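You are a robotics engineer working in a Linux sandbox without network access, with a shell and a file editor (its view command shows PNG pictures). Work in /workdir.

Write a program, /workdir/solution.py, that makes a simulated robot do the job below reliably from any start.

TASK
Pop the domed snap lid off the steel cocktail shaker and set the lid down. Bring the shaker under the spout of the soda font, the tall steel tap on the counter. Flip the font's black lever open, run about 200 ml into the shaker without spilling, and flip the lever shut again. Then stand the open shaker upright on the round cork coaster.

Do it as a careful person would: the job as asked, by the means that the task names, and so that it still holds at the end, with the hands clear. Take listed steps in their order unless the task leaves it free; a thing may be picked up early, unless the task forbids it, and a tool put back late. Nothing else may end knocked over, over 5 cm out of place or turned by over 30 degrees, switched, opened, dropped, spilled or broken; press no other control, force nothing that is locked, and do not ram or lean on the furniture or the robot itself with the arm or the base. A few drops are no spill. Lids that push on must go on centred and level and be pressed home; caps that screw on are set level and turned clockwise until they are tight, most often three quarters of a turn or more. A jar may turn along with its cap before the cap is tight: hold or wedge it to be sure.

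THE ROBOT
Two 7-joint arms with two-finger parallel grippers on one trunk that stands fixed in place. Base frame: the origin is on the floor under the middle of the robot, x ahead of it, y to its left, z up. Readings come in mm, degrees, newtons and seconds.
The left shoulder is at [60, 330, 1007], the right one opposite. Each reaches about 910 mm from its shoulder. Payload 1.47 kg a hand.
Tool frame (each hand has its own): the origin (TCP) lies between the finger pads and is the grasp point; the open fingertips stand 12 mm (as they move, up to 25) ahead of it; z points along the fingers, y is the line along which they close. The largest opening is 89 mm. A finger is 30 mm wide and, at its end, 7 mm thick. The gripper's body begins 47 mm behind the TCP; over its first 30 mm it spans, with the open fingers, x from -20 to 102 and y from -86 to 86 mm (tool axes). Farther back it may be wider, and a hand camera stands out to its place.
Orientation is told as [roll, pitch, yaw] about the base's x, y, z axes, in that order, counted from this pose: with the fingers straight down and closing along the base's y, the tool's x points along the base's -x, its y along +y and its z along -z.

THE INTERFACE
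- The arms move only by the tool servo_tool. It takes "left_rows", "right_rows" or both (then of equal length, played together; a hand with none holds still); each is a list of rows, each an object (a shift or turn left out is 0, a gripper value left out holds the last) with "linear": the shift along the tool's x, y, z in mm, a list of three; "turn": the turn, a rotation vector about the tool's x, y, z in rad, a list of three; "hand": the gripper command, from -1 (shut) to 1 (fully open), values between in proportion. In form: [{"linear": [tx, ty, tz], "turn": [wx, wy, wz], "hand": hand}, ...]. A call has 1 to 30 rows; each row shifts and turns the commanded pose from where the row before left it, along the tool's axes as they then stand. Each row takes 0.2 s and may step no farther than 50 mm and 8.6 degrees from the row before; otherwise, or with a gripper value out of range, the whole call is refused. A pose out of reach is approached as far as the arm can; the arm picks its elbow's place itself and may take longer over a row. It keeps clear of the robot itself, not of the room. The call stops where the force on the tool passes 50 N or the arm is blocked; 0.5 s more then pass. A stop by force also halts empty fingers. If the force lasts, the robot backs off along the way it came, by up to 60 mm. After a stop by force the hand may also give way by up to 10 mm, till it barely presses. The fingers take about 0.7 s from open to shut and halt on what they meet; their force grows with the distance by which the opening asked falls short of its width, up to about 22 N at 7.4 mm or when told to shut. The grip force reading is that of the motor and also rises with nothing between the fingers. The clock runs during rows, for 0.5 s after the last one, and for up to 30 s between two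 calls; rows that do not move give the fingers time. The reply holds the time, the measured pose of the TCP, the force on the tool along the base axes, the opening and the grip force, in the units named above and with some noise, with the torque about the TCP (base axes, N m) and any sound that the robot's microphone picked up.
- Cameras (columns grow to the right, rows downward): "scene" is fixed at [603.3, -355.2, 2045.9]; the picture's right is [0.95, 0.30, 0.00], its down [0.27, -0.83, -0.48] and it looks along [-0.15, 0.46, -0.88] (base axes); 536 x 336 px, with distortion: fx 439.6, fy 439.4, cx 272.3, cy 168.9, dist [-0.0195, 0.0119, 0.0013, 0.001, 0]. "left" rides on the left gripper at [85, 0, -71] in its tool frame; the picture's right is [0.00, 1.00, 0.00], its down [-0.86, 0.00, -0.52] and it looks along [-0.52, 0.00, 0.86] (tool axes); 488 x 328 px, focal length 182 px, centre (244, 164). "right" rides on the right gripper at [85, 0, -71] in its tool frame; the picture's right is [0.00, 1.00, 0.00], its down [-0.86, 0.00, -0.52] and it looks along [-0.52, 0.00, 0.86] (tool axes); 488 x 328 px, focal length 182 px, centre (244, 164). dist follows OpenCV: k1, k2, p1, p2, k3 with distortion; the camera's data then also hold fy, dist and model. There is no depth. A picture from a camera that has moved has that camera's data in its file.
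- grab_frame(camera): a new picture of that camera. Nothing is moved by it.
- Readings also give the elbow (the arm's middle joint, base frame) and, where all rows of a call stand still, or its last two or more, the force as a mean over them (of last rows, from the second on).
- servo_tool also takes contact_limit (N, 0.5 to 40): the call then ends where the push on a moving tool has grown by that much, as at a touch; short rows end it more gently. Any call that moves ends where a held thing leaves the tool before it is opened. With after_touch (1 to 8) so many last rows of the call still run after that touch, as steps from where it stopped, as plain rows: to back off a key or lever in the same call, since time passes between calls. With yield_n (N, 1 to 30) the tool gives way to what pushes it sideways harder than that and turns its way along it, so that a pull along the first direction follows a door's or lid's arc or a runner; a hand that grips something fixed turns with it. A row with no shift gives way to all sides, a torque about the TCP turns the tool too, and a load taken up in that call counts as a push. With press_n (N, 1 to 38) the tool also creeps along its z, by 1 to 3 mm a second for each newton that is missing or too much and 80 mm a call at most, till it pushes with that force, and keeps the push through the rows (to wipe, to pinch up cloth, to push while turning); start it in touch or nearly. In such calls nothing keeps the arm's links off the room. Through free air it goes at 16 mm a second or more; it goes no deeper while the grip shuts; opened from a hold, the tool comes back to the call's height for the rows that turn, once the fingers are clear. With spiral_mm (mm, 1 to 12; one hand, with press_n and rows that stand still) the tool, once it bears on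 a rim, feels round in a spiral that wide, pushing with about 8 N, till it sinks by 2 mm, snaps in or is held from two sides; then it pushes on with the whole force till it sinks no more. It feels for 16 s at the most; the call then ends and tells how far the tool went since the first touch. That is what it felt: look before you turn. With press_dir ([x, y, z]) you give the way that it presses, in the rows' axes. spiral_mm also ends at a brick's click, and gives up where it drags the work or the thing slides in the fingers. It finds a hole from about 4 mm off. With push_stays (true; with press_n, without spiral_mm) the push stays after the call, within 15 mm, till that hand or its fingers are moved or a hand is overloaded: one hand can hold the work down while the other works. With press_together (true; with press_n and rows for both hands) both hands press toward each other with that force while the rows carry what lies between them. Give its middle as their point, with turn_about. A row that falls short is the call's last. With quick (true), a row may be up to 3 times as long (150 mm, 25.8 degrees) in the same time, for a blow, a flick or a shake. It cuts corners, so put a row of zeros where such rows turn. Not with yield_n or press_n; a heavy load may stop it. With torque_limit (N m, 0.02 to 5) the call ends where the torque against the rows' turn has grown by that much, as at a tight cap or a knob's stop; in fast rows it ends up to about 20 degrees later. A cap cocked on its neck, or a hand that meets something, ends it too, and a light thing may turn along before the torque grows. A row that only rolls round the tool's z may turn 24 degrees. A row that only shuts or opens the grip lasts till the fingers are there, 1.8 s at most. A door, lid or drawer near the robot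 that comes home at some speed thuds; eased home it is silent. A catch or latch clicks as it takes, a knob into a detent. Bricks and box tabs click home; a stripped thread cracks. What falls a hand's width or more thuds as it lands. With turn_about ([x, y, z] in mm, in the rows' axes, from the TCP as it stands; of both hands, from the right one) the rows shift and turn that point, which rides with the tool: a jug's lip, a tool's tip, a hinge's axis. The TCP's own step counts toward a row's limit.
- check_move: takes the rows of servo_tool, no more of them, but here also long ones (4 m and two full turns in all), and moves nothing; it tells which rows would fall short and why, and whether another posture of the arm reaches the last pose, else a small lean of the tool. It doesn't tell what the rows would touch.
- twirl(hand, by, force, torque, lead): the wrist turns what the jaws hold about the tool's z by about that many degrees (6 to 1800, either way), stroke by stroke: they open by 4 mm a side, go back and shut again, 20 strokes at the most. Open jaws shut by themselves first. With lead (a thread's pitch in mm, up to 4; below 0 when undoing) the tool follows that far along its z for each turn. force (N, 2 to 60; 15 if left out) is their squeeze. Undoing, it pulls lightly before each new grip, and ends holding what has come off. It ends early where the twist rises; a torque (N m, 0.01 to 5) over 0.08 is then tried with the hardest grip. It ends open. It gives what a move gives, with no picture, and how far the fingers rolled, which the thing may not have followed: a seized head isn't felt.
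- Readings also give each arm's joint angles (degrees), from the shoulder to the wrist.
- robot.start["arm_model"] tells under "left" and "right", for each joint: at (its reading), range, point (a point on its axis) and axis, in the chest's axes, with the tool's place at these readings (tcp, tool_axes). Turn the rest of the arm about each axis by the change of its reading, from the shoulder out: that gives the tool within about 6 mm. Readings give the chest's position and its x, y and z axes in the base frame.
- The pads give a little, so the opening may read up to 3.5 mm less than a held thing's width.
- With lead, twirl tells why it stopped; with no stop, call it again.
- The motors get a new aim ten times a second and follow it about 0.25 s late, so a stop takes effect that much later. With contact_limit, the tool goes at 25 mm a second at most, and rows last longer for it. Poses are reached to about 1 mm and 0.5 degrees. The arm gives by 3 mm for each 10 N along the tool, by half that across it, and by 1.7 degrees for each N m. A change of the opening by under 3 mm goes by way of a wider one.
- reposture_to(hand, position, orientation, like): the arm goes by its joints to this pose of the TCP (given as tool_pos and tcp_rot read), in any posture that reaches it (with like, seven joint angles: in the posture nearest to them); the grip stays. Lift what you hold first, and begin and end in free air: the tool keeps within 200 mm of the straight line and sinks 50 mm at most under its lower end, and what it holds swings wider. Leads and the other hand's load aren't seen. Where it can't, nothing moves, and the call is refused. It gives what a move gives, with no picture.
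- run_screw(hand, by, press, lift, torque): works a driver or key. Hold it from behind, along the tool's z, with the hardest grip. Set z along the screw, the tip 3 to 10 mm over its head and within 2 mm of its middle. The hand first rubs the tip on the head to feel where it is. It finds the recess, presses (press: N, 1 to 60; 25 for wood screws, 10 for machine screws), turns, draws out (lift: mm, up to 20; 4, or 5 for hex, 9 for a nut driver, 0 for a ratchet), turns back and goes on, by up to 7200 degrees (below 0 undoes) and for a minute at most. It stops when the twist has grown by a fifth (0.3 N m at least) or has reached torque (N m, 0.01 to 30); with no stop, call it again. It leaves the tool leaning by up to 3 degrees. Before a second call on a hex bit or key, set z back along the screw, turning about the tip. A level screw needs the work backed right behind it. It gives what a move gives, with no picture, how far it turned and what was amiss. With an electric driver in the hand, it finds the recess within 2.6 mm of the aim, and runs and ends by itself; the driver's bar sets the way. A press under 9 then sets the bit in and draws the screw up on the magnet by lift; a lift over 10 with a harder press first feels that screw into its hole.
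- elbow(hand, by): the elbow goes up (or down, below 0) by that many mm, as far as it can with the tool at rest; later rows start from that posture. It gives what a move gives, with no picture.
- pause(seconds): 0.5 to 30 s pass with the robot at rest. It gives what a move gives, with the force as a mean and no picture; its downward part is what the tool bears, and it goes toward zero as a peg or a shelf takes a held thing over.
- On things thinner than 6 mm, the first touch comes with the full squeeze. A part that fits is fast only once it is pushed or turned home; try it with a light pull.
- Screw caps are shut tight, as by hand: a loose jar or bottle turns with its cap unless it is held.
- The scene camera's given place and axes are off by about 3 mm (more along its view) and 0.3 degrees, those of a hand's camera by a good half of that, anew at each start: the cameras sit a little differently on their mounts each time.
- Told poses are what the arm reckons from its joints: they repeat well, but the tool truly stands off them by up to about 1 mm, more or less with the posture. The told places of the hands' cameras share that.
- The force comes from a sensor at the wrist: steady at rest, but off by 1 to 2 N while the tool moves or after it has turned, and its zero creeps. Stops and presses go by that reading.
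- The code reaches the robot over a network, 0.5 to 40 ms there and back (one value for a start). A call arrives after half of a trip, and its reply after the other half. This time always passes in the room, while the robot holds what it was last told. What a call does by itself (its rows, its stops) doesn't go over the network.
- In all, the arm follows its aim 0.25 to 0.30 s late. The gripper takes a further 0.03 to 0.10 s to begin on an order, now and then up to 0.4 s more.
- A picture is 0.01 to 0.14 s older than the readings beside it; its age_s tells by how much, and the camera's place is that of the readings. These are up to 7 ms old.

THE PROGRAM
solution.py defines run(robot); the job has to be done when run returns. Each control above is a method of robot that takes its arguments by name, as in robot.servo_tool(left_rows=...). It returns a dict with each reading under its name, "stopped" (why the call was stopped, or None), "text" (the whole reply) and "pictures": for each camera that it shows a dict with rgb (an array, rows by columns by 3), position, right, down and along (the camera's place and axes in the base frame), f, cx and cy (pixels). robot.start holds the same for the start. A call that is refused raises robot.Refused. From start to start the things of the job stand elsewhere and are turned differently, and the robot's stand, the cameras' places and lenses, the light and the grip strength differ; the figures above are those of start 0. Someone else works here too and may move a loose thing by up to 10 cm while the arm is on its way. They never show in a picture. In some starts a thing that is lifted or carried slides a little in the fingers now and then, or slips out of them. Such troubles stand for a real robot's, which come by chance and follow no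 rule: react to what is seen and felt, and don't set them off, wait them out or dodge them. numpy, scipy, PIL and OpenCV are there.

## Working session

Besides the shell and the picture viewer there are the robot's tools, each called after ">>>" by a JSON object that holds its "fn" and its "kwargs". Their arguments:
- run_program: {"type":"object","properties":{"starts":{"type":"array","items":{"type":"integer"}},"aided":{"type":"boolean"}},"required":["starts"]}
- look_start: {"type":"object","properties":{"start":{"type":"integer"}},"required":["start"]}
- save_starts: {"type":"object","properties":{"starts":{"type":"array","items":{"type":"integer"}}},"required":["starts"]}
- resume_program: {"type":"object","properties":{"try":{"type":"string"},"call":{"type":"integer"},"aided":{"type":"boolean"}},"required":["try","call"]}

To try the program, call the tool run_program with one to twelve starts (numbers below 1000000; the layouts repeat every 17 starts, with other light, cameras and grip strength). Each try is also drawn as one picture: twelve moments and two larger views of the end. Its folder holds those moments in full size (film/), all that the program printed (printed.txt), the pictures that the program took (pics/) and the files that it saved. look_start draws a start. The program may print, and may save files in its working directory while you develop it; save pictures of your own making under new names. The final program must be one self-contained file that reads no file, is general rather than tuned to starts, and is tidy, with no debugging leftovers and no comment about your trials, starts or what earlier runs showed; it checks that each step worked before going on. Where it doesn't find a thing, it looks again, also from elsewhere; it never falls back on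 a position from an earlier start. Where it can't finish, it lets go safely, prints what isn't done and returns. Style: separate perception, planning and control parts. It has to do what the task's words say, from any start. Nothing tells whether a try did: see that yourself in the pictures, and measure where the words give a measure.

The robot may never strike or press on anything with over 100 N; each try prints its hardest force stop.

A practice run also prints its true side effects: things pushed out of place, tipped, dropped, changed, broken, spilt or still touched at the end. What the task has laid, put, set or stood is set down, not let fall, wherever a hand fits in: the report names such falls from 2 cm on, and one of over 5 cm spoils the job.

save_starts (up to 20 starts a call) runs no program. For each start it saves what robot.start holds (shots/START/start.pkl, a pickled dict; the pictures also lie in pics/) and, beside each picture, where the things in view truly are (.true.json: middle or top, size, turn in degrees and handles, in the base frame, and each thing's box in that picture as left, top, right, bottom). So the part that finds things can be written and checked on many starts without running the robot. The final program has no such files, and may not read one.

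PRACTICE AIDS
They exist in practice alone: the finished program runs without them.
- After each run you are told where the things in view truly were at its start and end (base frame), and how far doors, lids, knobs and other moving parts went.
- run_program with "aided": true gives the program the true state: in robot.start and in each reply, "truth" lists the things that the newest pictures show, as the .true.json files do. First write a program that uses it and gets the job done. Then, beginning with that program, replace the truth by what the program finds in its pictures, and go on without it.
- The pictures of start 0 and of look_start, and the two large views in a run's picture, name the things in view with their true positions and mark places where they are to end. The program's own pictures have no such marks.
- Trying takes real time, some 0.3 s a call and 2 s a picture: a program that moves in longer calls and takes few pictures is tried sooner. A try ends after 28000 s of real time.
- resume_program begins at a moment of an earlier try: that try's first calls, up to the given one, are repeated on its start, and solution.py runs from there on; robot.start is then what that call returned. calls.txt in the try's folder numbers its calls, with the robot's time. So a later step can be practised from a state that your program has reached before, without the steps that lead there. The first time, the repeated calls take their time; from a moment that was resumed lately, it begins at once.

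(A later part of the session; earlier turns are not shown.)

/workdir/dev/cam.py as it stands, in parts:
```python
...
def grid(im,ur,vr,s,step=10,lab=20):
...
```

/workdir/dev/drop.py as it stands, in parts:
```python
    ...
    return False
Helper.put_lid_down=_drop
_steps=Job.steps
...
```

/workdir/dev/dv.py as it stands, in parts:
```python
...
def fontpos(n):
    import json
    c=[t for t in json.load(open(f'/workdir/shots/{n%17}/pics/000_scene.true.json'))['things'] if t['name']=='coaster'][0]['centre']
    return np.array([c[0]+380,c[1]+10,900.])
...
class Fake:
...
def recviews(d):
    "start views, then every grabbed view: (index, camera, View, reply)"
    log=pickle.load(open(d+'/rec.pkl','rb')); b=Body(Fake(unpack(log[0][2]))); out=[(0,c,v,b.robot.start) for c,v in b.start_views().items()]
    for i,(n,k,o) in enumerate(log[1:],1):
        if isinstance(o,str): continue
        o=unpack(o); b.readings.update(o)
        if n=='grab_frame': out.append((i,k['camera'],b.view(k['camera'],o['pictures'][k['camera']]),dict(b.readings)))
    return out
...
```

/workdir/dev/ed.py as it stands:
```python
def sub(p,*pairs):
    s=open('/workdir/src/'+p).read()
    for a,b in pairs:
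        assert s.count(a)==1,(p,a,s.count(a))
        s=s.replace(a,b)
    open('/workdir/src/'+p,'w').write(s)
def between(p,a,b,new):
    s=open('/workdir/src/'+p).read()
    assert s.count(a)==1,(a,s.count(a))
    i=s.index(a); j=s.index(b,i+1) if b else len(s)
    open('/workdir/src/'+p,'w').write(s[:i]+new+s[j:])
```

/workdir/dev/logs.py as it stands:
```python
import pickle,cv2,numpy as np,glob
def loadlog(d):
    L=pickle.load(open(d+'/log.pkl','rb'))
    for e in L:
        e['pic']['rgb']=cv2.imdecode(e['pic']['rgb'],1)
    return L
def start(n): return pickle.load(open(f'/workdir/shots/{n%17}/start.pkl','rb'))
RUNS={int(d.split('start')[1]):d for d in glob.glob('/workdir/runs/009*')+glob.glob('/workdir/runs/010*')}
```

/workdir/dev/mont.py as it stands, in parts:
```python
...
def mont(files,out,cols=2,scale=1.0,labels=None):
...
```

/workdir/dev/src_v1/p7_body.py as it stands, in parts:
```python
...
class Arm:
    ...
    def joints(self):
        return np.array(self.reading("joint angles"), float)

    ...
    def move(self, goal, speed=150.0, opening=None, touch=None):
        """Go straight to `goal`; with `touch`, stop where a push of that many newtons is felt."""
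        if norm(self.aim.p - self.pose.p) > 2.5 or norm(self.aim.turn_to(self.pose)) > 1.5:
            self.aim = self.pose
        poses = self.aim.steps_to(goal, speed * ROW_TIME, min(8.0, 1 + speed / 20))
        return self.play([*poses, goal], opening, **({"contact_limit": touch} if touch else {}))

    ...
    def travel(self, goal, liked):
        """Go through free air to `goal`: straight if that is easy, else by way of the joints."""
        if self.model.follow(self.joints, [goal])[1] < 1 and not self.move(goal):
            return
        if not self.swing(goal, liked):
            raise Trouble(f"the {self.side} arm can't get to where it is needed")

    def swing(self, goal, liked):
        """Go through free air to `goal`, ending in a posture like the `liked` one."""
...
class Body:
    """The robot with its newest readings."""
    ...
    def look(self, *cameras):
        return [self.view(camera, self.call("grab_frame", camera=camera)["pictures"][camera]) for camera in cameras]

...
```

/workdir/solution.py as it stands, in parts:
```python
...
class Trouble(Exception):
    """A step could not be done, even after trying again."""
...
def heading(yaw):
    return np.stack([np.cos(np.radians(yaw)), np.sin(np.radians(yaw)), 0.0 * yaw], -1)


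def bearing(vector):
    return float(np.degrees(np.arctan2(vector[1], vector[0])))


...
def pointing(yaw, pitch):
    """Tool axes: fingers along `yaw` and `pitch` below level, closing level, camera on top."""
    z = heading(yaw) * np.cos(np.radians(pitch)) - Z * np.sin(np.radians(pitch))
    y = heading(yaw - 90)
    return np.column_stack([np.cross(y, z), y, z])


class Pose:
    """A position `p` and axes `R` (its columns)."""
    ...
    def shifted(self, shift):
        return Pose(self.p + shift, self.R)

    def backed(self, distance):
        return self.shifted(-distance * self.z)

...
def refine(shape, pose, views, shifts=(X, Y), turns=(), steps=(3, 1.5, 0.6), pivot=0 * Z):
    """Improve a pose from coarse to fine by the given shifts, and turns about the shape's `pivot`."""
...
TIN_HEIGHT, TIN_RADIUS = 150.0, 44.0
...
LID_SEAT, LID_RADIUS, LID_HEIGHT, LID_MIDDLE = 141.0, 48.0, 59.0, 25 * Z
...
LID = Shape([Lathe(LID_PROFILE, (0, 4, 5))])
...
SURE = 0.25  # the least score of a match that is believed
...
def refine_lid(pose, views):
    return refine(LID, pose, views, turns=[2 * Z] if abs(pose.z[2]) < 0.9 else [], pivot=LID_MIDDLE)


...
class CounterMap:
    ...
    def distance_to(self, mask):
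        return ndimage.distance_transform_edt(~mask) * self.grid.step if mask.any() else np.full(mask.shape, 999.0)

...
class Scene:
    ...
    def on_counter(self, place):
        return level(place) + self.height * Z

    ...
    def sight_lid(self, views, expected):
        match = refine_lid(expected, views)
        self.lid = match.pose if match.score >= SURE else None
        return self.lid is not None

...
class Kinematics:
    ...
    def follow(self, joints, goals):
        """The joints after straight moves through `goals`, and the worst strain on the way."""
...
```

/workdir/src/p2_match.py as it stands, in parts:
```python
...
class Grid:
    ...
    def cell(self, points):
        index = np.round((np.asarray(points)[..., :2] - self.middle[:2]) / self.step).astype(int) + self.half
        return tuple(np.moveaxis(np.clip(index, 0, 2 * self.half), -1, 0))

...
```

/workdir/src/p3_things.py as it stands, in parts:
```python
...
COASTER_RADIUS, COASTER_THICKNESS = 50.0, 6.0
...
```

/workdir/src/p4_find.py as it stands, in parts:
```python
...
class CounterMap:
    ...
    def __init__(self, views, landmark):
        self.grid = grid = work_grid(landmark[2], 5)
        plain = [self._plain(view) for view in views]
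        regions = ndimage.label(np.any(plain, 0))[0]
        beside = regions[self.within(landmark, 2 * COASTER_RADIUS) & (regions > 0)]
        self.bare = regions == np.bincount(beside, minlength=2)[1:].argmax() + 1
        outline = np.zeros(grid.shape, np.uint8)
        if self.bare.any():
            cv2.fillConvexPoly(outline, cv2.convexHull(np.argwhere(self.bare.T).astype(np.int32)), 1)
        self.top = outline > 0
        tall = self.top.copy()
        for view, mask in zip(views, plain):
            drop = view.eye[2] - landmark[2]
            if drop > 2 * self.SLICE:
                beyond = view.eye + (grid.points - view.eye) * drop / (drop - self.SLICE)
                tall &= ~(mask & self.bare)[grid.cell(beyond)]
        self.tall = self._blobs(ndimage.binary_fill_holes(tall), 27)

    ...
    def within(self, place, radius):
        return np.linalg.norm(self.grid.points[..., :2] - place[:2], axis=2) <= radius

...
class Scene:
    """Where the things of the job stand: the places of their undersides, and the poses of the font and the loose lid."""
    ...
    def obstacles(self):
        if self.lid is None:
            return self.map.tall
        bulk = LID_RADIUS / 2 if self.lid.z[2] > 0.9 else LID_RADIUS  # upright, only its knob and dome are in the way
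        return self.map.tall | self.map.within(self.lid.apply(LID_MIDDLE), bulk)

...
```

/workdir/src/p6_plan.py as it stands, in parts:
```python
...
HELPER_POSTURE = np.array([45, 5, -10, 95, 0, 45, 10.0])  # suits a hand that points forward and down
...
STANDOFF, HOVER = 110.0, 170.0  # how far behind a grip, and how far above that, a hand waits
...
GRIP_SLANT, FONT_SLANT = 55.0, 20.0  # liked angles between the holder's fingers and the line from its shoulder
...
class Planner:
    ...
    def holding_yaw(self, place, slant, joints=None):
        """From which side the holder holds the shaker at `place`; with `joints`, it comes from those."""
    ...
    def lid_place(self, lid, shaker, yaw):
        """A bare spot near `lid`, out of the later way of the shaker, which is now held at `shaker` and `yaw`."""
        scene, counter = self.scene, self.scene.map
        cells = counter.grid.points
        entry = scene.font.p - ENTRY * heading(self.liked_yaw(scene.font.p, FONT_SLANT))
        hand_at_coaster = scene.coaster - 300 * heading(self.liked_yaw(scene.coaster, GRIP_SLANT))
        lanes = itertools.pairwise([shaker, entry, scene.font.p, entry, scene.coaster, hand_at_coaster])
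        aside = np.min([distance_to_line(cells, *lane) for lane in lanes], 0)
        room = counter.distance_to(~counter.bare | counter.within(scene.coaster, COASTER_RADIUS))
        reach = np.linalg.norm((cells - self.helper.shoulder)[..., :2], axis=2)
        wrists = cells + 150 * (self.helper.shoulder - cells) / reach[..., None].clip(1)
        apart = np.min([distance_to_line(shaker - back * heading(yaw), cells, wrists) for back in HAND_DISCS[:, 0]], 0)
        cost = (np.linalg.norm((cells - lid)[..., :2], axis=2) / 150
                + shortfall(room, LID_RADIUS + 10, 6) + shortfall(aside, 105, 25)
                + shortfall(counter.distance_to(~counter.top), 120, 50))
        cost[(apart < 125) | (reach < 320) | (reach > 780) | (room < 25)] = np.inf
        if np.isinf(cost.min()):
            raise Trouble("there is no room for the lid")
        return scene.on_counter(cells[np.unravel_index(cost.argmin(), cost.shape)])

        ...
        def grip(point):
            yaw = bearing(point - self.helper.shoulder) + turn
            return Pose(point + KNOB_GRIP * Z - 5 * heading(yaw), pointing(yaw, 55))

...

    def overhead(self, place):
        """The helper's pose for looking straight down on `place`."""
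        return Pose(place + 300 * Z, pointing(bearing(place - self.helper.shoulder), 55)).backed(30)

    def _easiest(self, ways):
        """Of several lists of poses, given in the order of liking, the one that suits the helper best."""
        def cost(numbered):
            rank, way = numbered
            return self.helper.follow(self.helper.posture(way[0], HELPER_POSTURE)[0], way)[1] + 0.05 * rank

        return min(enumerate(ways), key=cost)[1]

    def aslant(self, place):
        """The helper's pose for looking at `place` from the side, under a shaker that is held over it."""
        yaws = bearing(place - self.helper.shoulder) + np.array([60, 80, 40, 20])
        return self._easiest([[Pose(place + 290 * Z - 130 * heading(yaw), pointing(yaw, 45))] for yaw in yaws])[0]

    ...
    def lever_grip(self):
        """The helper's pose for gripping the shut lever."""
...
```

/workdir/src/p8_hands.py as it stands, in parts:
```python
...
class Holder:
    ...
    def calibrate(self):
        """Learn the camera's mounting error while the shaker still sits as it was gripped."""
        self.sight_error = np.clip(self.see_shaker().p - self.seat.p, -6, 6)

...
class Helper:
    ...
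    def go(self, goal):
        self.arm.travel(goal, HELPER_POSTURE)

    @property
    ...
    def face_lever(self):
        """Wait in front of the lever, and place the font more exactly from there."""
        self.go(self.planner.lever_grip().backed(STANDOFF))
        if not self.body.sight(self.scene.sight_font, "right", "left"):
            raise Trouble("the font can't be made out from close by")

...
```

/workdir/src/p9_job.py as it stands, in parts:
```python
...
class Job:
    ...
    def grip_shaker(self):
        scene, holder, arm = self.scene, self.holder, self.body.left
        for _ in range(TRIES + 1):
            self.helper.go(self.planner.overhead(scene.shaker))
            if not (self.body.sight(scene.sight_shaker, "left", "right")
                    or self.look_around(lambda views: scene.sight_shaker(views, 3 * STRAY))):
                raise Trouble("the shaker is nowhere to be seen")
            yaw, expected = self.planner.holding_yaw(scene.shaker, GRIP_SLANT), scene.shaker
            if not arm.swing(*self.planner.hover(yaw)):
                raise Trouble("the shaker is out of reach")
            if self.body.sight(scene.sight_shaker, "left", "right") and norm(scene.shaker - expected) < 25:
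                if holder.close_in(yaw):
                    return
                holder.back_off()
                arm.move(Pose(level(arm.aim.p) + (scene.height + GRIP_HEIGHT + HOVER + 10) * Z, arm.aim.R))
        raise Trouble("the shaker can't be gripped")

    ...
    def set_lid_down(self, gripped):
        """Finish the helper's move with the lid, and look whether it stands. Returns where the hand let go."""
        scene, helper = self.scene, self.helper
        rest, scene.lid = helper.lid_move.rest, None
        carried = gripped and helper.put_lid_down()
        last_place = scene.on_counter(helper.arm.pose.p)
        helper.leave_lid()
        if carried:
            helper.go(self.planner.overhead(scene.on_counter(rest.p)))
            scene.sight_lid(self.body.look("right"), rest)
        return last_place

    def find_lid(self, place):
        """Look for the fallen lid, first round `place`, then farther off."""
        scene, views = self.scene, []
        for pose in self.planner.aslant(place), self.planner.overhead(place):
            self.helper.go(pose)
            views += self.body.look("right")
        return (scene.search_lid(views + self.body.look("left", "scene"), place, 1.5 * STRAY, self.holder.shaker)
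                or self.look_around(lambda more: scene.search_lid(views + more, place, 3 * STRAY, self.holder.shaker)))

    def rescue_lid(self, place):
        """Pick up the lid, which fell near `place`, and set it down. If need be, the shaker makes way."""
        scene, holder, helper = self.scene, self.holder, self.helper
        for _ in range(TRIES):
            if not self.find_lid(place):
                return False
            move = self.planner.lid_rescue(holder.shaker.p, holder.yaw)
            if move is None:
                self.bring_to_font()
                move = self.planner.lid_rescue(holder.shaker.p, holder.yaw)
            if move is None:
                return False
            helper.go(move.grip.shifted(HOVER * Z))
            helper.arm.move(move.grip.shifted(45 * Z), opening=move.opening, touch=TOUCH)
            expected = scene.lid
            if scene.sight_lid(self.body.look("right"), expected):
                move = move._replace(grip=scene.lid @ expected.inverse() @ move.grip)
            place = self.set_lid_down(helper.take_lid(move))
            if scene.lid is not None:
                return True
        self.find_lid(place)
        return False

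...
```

View /workdir/view/m.png

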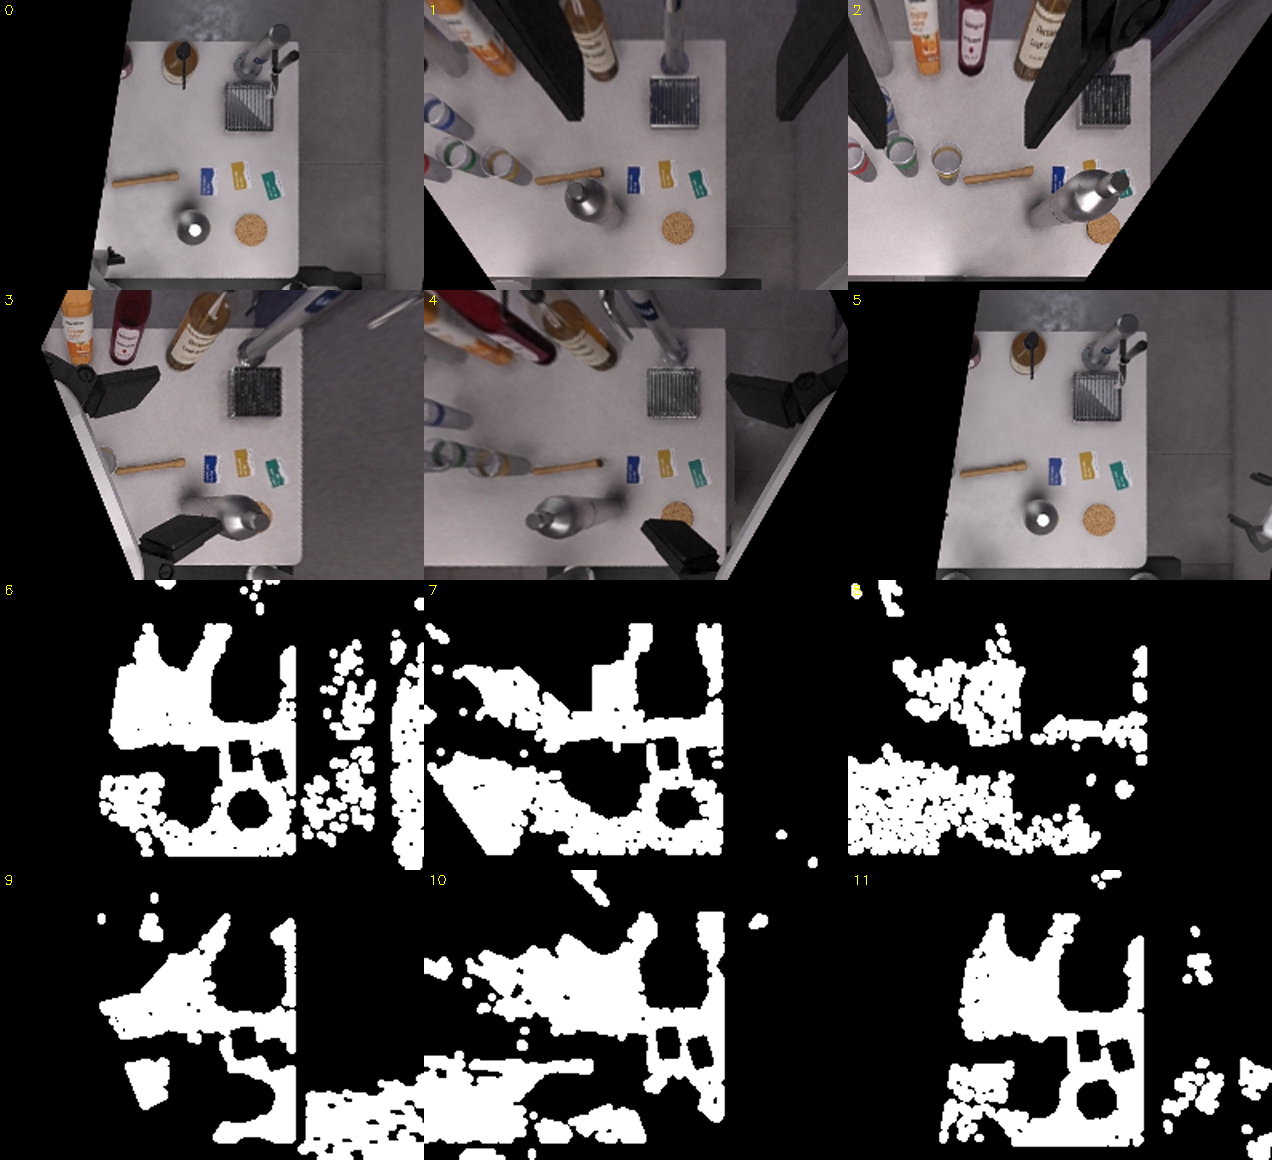

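```bash
cd /workdir && python3 - <<'E'
exec(open('dev/ed.py').read())
sub('p4_find.py',
('''        regions = ndimage.label(np.any(plain, 0))[0]
        beside = regions[self.within(landmark, 2 * COASTER_RADIUS) & (regions > 0)]
        self.bare = regions == np.bincount(beside, minlength=2)[1:].argmax() + 1
''','''        regions = ndimage.label(np.any([ndimage.binary_erosion(mask, iterations=2) for mask in plain], 0))[0]
        beside = regions[self.within(landmark, 3 * COASTER_RADIUS) & (regions > 0)]
        core = regions == np.bincount(beside, minlength=2)[1:].argmax() + 1
        self.bare = ndimage.binary_dilation(core, iterations=4, mask=np.any(plain, 0))
'''))
E
cat > dev/w10.py <<'E'
exec(open('/workdir/dev/dv.py').read())
np.set_printoptions(suppress=True,precision=0,linewidth=200); ims=[]
for d in sys.argv[1:]:
    n=int(d.split('start')[1]); dd=fontpos(n)-[710,-20,900]
    R=recviews(d); V=[v for _,_,v,_ in R][:6]; b=Body(Fake(R[0][3]))
    sc=Scene(V,V[3:]); P=Planner(sc,b.left.model,b.right.model); M=sc.map
    yaw=P.holding_yaw(sc.shaker,GRIP_SLANT); lid=P.lid_place(sc.shaker,sc.shaker,yaw); pts=M.grid.points[M.top]-dd
    print(d,dd,round(yaw),lid-dd,pts.min(0)[:2],pts.max(0)[:2],sc.missing)
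    im=np.dstack([M.bare*150+M.top*50,M.bare*150+M.top*50,sc.obstacles()*255]).astype(np.uint8)
    for p,r in((lid,48),(sc.shaker,40),(sc.coaster,50)):
        i,j=M.grid.cell(p); cv2.circle(im,(int(j),int(i)),int(r/5),(0,255,255),1)
    ims.append(im[::-1,::-1].copy())
mont(ims,'view/m.png',5,1.2)
E
time python3 dev/w10.py runs/011* runs/012* runs/013* runs/018*
```

```text
runs/011_start11 [   0. -100.    0.] -86 [270.  80. 899.] [ 185. -175.] [910. 760.] []
runs/011_start12 [   0. -100.    0.] -96 [270.  80. 902.] [ 185. -175.] [910. 760.] []
runs/011_start13 [   0. -100.    0.] -96 [275.  75. 900.] [ 185. -175.] [915. 760.] []
runs/011_start16 [   0. -150.    0.] -90 [270.  85. 900.] [ 185. -175.] [910. 810.] []
runs/011_start4 [100. -50.   0.] -83 [260.  90. 898.] [ 180. -175.] [915. 710.] []
runs/011_start7 [   0. -150.    0.] -91 [270.  75. 896.] [ 185. -175.] [915. 810.] []
runs/012_start0 [0. 0. 0.] -83 [265.  85. 904.] [ 185. -175.] [905. 660.] []
runs/012_start8 [0. 0. 0.] -82 [265.  85. 898.] [ 185. -175.] [920. 660.] []
runs/013_start10 [100. -50.   0.] -83 [265.  85. 898.] [ 185. -175.] [925. 710.] []
runs/013_start13 [   0. -100.    0.] -96 [275.  75. 900.] [ 185. -175.] [915. 760.] []
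runs/013_start4 [100. -50.   0.] -83 [260.  90. 898.] [ 180. -175.] [915. 710.] []
runs/013_start5 [   0. -100.    0.] -95 [265.  80. 894.] [ 180. -185.] [925. 760.] []
runs/013_start8 [0. 0. 0.] -82 [265.  85. 898.] [ 185. -175.] [920. 660.] []
runs/018_start13 [   0. -100.    0.] -96 [275.  75. 899.] [ 185. -175.] [915. 760.] []
runs/018_start17 [0. 0. 0.] -83 [265.  80. 902.] [ 185. -175.] [915. 660.] []
runs/018_start18 [  0. -50.   0.] -90 [270.  80. 898.] [ 185. -175.] [910. 710.] []
runs/018_start19 [   0. -100.    0.] -96 [270.  80. 900.] [ 180. -185.] [910. 760.] []
runs/018_start20 [0. 0. 0.] -83 [595. 205. 900.] [ 185. -175.] [915. 660.] []
runs/018_start21 [100. -50.   0.] -83 [260.  95. 896.] [ 185. -170.] [910. 710.] []
real	1m38.307s
user	1m38.086s
sys	0m0.308s
```

View /workdir/view/m.png

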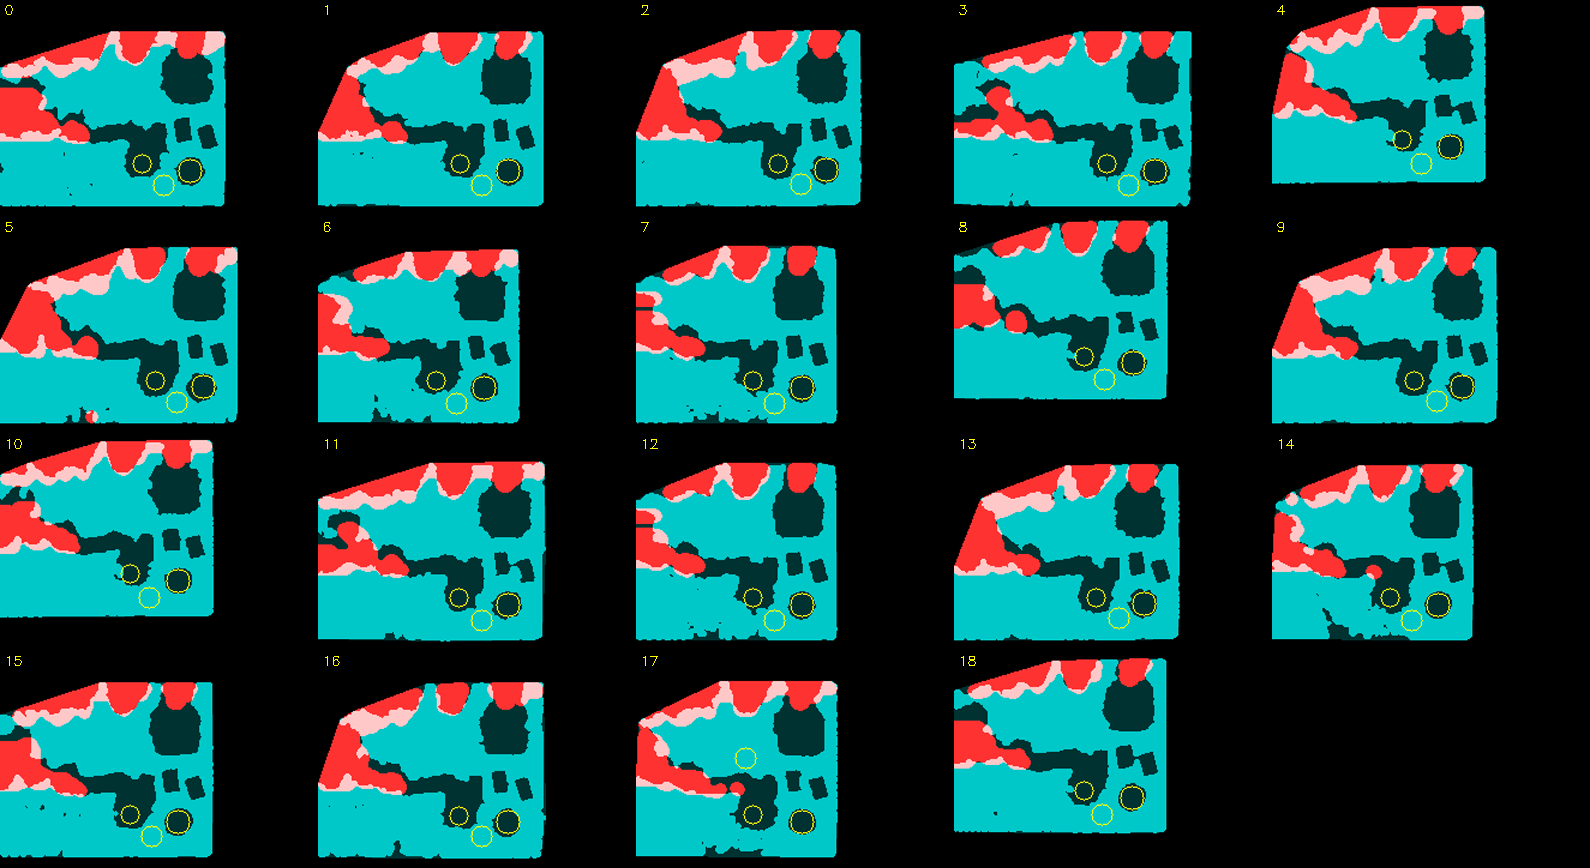

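```bash
cd /workdir && python3 - <<'E'
exec(open('dev/ed.py').read())
sub('p6_plan.py',
("        room = counter.distance_to(~counter.bare | counter.within(scene.coaster, COASTER_RADIUS))\n",
 "        free = counter.bare | counter.within(shaker, 2 * TIN_RADIUS)  # the shaker's shadow is no obstacle\n"
 "        room = counter.distance_to(~free | counter.within(scene.coaster, COASTER_RADIUS))\n"))
between('p6_plan.py',"    def overhead(self","    def _easiest(",'''    def overhead(self, place):
        """The helper's pose for looking down on `place`."""
        yaw = bearing(place - self.helper.shoulder)
        poses = [Pose(place + 325 * Z - back * heading(yaw), pointing(yaw, 55)) for back in (15, 80, 150, 220)]
        return self._easiest([[pose] for pose in poses])[0]

''')
sub('p7_body.py',
('''        if self.model.follow(self.joints, [goal])[1] < 1 and not self.move(goal):
            return
        if not self.swing(goal, liked):
            raise Trouble(f"the {self.side} arm can't get to where it is needed")
''','''        return (self.model.follow(self.joints, [goal])[1] < 1 and not self.move(goal)) or self.swing(goal, liked)
'''),
('"""Go through free air to `goal`: straight if that is easy, else by way of the joints."""','"""Go through free air to `goal`: straight if that is easy, else by the joints. False if it can\'t."""'))
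sub('p8_hands.py',
('''        self.arm.travel(goal, HELPER_POSTURE)
''','''        return self.arm.travel(goal, HELPER_POSTURE)

    def look_from(self, pose):
        """The view from `pose` or, if the hand can't get there, from where it is."""
        self.go(pose)
        return self.body.look("right")
'''),
('''        self.go(self.planner.lever_grip().backed(STANDOFF))
''','''        if not self.go(self.planner.lever_grip().backed(STANDOFF)):
            raise Trouble("the lever is out of reach")
'''),
("self.seat.p, -6, 6)","self.seat.p, -8, 8)"))
sub('p9_job.py',
('''            helper.go(self.planner.overhead(scene.shaker))
            if refine(LID, Pose(scene.shaker + LID_SEAT * Z), self.body.look("right")).score < 2 * SURE:
''','''            views = helper.look_from(self.planner.overhead(scene.shaker))
            if refine_lid(Pose(scene.shaker + LID_SEAT * Z), views).score < 2 * SURE:
'''),
('''            helper.go(self.planner.overhead(scene.on_counter(rest.p)))
            scene.sight_lid(self.body.look("right"), rest)
''','''            scene.sight_lid(helper.look_from(self.planner.overhead(scene.on_counter(rest.p))), rest)
'''),
('''        scene, views = self.scene, []
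        for pose in self.planner.aslant(place), self.planner.overhead(place):
            self.helper.go(pose)
            views += self.body.look("right")
''','''        scene = self.scene
        views = self.helper.look_from(self.planner.aslant(place)) + self.helper.look_from(self.planner.overhead(place))
'''),
('''            if move is None:
                return False
            helper.go(move.grip.shifted(HOVER * Z))
''','''            if move is None or not helper.go(move.grip.shifted(HOVER * Z)):
                return False
'''))
E
dev/mk.sh; cat dev/drop.py >> solution.py; sed -i 's/^Helper.put_lid_down=_drop/Helper.put_lid_down=_drop/' solution.py; tail -5 solution.py
```

```text
1623 solution.py
    arm.grip(60)
    return False
Helper.put_lid_down=_drop
_steps=Job.steps
Job.steps=lambda s:_steps(s)[:3]
```

>>> {"fn": "run_program", "kwargs": {"starts": [20,22,23,24,25,26,27,28], "aided": true}}

```text
start 20: the program ran to its end; ended at 88 s after 65 calls; force stops 0; side effects: none; picture: runs/019_start20/film.png
truly, at the start (base frame, mm): cocktail shaker middle [360.0, 170.0, 975.0], turned -90.0 degrees; coaster middle [330.0, -30.0, 903.0], turned -90.0 degrees; shaker lid middle [360.0, 170.0, 1069.0], turned -90.0 degrees; guest card middle [470.0, -100.0, 900.0], turned 17.0 degrees
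truly, at the end (base frame, mm): cocktail shaker middle [360.0, 170.0, 975.0], turned -90.0 degrees; coaster middle [334.0, -41.0, 903.0], turned -91.0 degrees; muddler middle [485.0, 300.0, 914.0], turned -82.0 degrees; yellow-banded cup middle [490.0, 450.0, 941.0], turned -90.0 degrees; guest card middle [480.0, 100.0, 900.0], turned -1.0 degrees; shaker lid middle [368.0, 28.0, 933.0], turned -111.0 degrees; guest card middle [500.0, 0.0, 900.0], turned 8.0 degrees; green-banded cup middle [515.0, 570.0, 941.0], turned -90.0 degrees; guest card middle [470.0, -100.0, 900.0], turned 17.0 degrees
truly, parts that move: soda font lever turns from 0 (shut) to 40 (open) degrees: 0 at the start, 0 to 0 on the way, 0 at the end; syrup pump slides from 0 (shut) to 20 (open) mm: -0 at the start, -0 to -0 on the way, -0 at the end
Stopped: the lid won't come off. Not done: pop the lid off and set it down.

start 22: the program ran to its end; ended at 91 s after 65 calls; force stops 0; side effects: none; picture: runs/019_start22/film.png
truly, at the start (base frame, mm): cocktail shaker middle [360.0, 70.0, 975.0], turned -90.0 degrees; coaster middle [330.0, -130.0, 903.0], turned -90.0 degrees; shaker lid middle [360.0, 70.0, 1069.0], turned -90.0 degrees; yellow-banded cup middle [490.0, 350.0, 941.0], turned -90.0 degrees; green-banded cup middle [515.0, 470.0, 941.0], turned -90.0 degrees; muddler middle [485.0, 200.0, 914.0], turned -82.0 degrees; red-banded cup middle [500.0, 600.0, 941.0], turned -90.0 degrees
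truly, at the end (base frame, mm): cocktail shaker middle [358.0, 70.0, 975.0], turned -92.0 degrees; coaster middle [330.0, -131.0, 903.0], turned -91.0 degrees; muddler middle [485.0, 200.0, 914.0], turned -82.0 degrees; yellow-banded cup middle [490.0, 350.0, 941.0], turned -90.0 degrees; guest card middle [480.0, 0.0, 900.0], turned -1.0 degrees; guest card middle [500.0, -100.0, 900.0], turned 8.0 degrees; green-banded cup middle [515.0, 470.0, 941.0], turned -90.0 degrees; shaker lid middle [347.0, -178.0, 933.0], turned 135.0 degrees; guest card middle [470.0, -200.0, 900.0], turned 17.0 degrees; blue-banded cup middle [630.0, 530.0, 941.0], turned -90.0 degrees; red-banded cup middle [500.0, 600.0, 941.0], turned -90.0 degrees
truly, parts that move: soda font lever turns from 0 (shut) to 40 (open) degrees: 0 at the start, 0 to 0 on the way, 0 at the end
Stopped: the lid won't come off. Not done: pop the lid off and set it down.

start 23: the program ran to its end; ended at 90 s after 65 calls; force stops 0; side effects: none; picture: runs/019_start23/film.png
truly, at the start (base frame, mm): cocktail shaker middle [360.0, 20.0, 975.0], turned -90.0 degrees; coaster middle [330.0, -180.0, 903.0], turned -90.0 degrees; yellow-banded cup middle [490.0, 300.0, 941.0], turned -90.0 degrees; shaker lid middle [360.0, 20.0, 1069.0], turned -90.0 degrees; green-banded cup middle [515.0, 420.0, 941.0], turned -90.0 degrees; muddler middle [485.0, 150.0, 914.0], turned -82.0 degrees; red-banded cup middle [500.0, 550.0, 941.0], turned -90.0 degrees; blue-banded cup middle [630.0, 480.0, 941.0], turned -90.0 degrees
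truly, at the end (base frame, mm): cocktail shaker middle [359.0, 20.0, 975.0], turned -90.0 degrees; coaster middle [329.0, -183.0, 903.0], turned -88.0 degrees; muddler middle [485.0, 150.0, 914.0], turned -82.0 degrees; yellow-banded cup middle [490.0, 300.0, 941.0], turned -90.0 degrees; guest card middle [480.0, -50.0, 900.0], turned -1.0 degrees; shaker lid middle [306.0, -90.0, 933.0], turned -91.0 degrees; guest card middle [500.0, -150.0, 900.0], turned 8.0 degrees; green-banded cup middle [515.0, 420.0, 941.0], turned -90.0 degrees; guest card middle [470.0, -250.0, 900.0], turned 17.0 degrees; blue-banded cup middle [630.0, 480.0, 941.0], turned -90.0 degrees; red-banded cup middle [500.0, 550.0, 941.0], turned -90.0 degrees
truly, parts that move: soda font lever turns from 0 (shut) to 40 (open) degrees: 0 at the start, 0 to 0 on the way, 0 at the end
Stopped: the lid won't come off. Not done: pop the lid off and set it down.

start 24: the program ran to its end; ended at 89 s after 58 calls; force stops 0; side effects: shaker is still touched; picture: runs/019_start24/film.png
truly, at the start (base frame, mm): cocktail shaker middle [360.0, 20.0, 975.0], turned -90.0 degrees; coaster middle [330.0, -180.0, 903.0], turned -90.0 degrees; yellow-banded cup middle [490.0, 300.0, 941.0], turned -90.0 degrees; green-banded cup middle [515.0, 420.0, 941.0], turned -90.0 degrees; shaker lid middle [360.0, 20.0, 1069.0], turned -90.0 degrees; red-banded cup middle [500.0, 550.0, 941.0], turned -90.0 degrees; muddler middle [485.0, 150.0, 914.0], turned -82.0 degrees; blue-banded cup middle [630.0, 480.0, 941.0], turned -90.0 degrees; lid middle [840.0, 360.0, 1129.0], turned -85.0 degrees; lid middle [840.0, 230.0, 1118.0], turned -98.0 degrees
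truly, at the end (base frame, mm): cocktail shaker middle [360.0, 19.0, 975.0], turned -91.0 degrees; coaster middle [337.0, -203.0, 903.0], turned -83.0 degrees; shaker lid middle [269.0, -65.0, 929.0], turned -163.0 degrees; guest card middle [480.0, -50.0, 900.0], turned -1.0 degrees; muddler middle [485.0, 150.0, 914.0], turned -82.0 degrees; guest card middle [500.0, -150.0, 900.0], turned 8.0 degrees; guest card middle [470.0, -250.0, 900.0], turned 17.0 degrees; yellow-banded cup middle [490.0, 300.0, 941.0], turned -90.0 degrees; drip tray grate middle [710.0, -170.0, 911.0], turned -90.0 degrees; soda font drip tray middle [710.0, -170.0, 909.0], turned -90.0 degrees; green-banded cup middle [515.0, 420.0, 941.0], turned -90.0 degrees
truly, parts that move: soda font lever turns from 0 (shut) to 40 (open) degrees: 0 at the start, 0 to 0 on the way, 0 at the end
The filled shaker stands on the coaster.

start 25: the program ran to its end; ended at 91 s after 65 calls; force stops 0; side effects: none; picture: runs/019_start25/film.png
truly, at the start (base frame, mm): cocktail shaker middle [360.0, 170.0, 975.0], turned -90.0 degrees; coaster middle [330.0, -30.0, 903.0], turned -90.0 degrees; shaker lid middle [360.0, 170.0, 1069.0], turned -90.0 degrees; guest card middle [470.0, -100.0, 900.0], turned 17.0 degrees
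truly, at the end (base frame, mm): cocktail shaker middle [359.0, 170.0, 975.0], turned -90.0 degrees; coaster middle [331.0, -32.0, 903.0], turned -90.0 degrees; muddler middle [485.0, 300.0, 914.0], turned -82.0 degrees; yellow-banded cup middle [490.0, 450.0, 941.0], turned -90.0 degrees; guest card middle [480.0, 100.0, 900.0], turned -1.0 degrees; shaker lid middle [247.0, 53.0, 932.0], turned -20.0 degrees; guest card middle [500.0, 0.0, 900.0], turned 8.0 degrees; green-banded cup middle [515.0, 570.0, 941.0], turned -90.0 degrees; guest card middle [470.0, -100.0, 900.0], turned 17.0 degrees
truly, parts that move: soda font lever turns from 0 (shut) to 40 (open) degrees: 0 at the start, 0 to 0 on the way, 0 at the end; syrup pump slides from 0 (shut) to 20 (open) mm: -0 at the start, -0 to -0 on the way, -0 at the end
Stopped: the lid won't come off. Not done: pop the lid off and set it down.

start 26: the program ran to its end; ended at 94 s after 58 calls; force stops 0; side effects: shaker is still touched; picture: runs/019_start26/film.png
truly, at the start (base frame, mm): cocktail shaker middle [360.0, 70.0, 975.0], turned -90.0 degrees; coaster middle [330.0, -130.0, 903.0], turned -90.0 degrees; shaker lid middle [360.0, 70.0, 1069.0], turned -90.0 degrees; yellow-banded cup middle [490.0, 350.0, 941.0], turned -90.0 degrees; green-banded cup middle [515.0, 470.0, 941.0], turned -90.0 degrees; muddler middle [485.0, 200.0, 914.0], turned -82.0 degrees; red-banded cup middle [500.0, 600.0, 941.0], turned -90.0 degrees
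truly, at the end (base frame, mm): cocktail shaker middle [357.0, 69.0, 975.0], turned -92.0 degrees; coaster middle [329.0, -129.0, 903.0], turned -89.0 degrees; shaker lid middle [263.0, -16.0, 929.0], turned -80.0 degrees; guest card middle [480.0, 0.0, 900.0], turned -1.0 degrees; muddler middle [485.0, 200.0, 914.0], turned -82.0 degrees; guest card middle [500.0, -100.0, 900.0], turned 8.0 degrees; guest card middle [470.0, -200.0, 900.0], turned 17.0 degrees; yellow-banded cup middle [490.0, 350.0, 941.0], turned -90.0 degrees; drip tray grate middle [710.0, -120.0, 911.0], turned -90.0 degrees; soda font drip tray middle [710.0, -120.0, 909.0], turned -90.0 degrees
truly, parts that move: soda font lever turns from 0 (shut) to 40 (open) degrees: 0 at the start, 0 to 0 on the way, 0 at the end
The filled shaker stands on the coaster.

start 27: the program ran to its end; ended at 96 s after 58 calls; force stops 0; side effects: shaker is still touched; picture: runs/019_start27/film.png
truly, at the start (base frame, mm): cocktail shaker middle [460.0, 120.0, 975.0], turned -90.0 degrees; coaster middle [430.0, -80.0, 903.0], turned -90.0 degrees; shaker lid middle [460.0, 120.0, 1069.0], turned -90.0 degrees; yellow-banded cup middle [590.0, 400.0, 941.0], turned -90.0 degrees; muddler middle [585.0, 250.0, 914.0], turned -82.0 degrees; guest card middle [570.0, -150.0, 900.0], turned 17.0 degrees
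truly, at the end (base frame, mm): cocktail shaker middle [458.0, 119.0, 975.0], turned -90.0 degrees; coaster middle [430.0, -80.0, 903.0], turned -90.0 degrees; shaker lid middle [361.0, 42.0, 929.0], turned -89.0 degrees; guest card middle [580.0, 50.0, 900.0], turned -1.0 degrees; muddler middle [585.0, 250.0, 914.0], turned -82.0 degrees; guest card middle [600.0, -50.0, 900.0], turned 8.0 degrees; guest card middle [570.0, -150.0, 900.0], turned 17.0 degrees; yellow-banded cup middle [590.0, 400.0, 941.0], turned -90.0 degrees; drip tray grate middle [810.0, -70.0, 911.0], turned -90.0 degrees; soda font drip tray middle [810.0, -70.0, 909.0], turned -90.0 degrees; green-banded cup middle [615.0, 520.0, 941.0], turned -90.0 degrees
truly, parts that move: soda font lever turns from 0 (shut) to 40 (open) degrees: 0 at the start, 0 to 0 on the way, 0 at the end
The filled shaker stands on the coaster.

start 28: the program ran to its end; ended at 146 s after 114 calls; force stops 0; side effects: none; picture: runs/019_start28/film.png
truly, at the start (base frame, mm): cocktail shaker middle [360.0, 70.0, 975.0], turned -90.0 degrees; coaster middle [330.0, -130.0, 903.0], turned -90.0 degrees; yellow-banded cup middle [490.0, 350.0, 941.0], turned -90.0 degrees; shaker lid middle [360.0, 70.0, 1069.0], turned -90.0 degrees; green-banded cup middle [515.0, 470.0, 941.0], turned -90.0 degrees; muddler middle [485.0, 200.0, 914.0], turned -82.0 degrees; red-banded cup middle [500.0, 600.0, 941.0], turned -90.0 degrees; blue-banded cup middle [630.0, 530.0, 941.0], turned -90.0 degrees; lid middle [840.0, 280.0, 1118.0], turned -98.0 degrees; lid middle [840.0, 410.0, 1129.0], turned -85.0 degrees
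truly, at the end (base frame, mm): cocktail shaker middle [361.0, 69.0, 975.0], turned -89.0 degrees; coaster middle [330.0, -130.0, 903.0], turned -90.0 degrees; shaker lid middle [361.0, 69.0, 1069.0], turned -89.0 degrees; muddler middle [485.0, 200.0, 914.0], turned -82.0 degrees; yellow-banded cup middle [490.0, 350.0, 941.0], turned -90.0 degrees; guest card middle [480.0, 0.0, 900.0], turned -1.0 degrees; guest card middle [500.0, -100.0, 900.0], turned 8.0 degrees; green-banded cup middle [515.0, 470.0, 941.0], turned -90.0 degrees; guest card middle [470.0, -200.0, 900.0], turned 17.0 degrees
truly, parts that move: soda font lever turns from 0 (shut) to 40 (open) degrees: 0 at the start, 0 to 0 on the way, 0 at the end
Stopped: the shaker can't be gripped. Not done: grip the shaker; pop the lid off and set it down.
```

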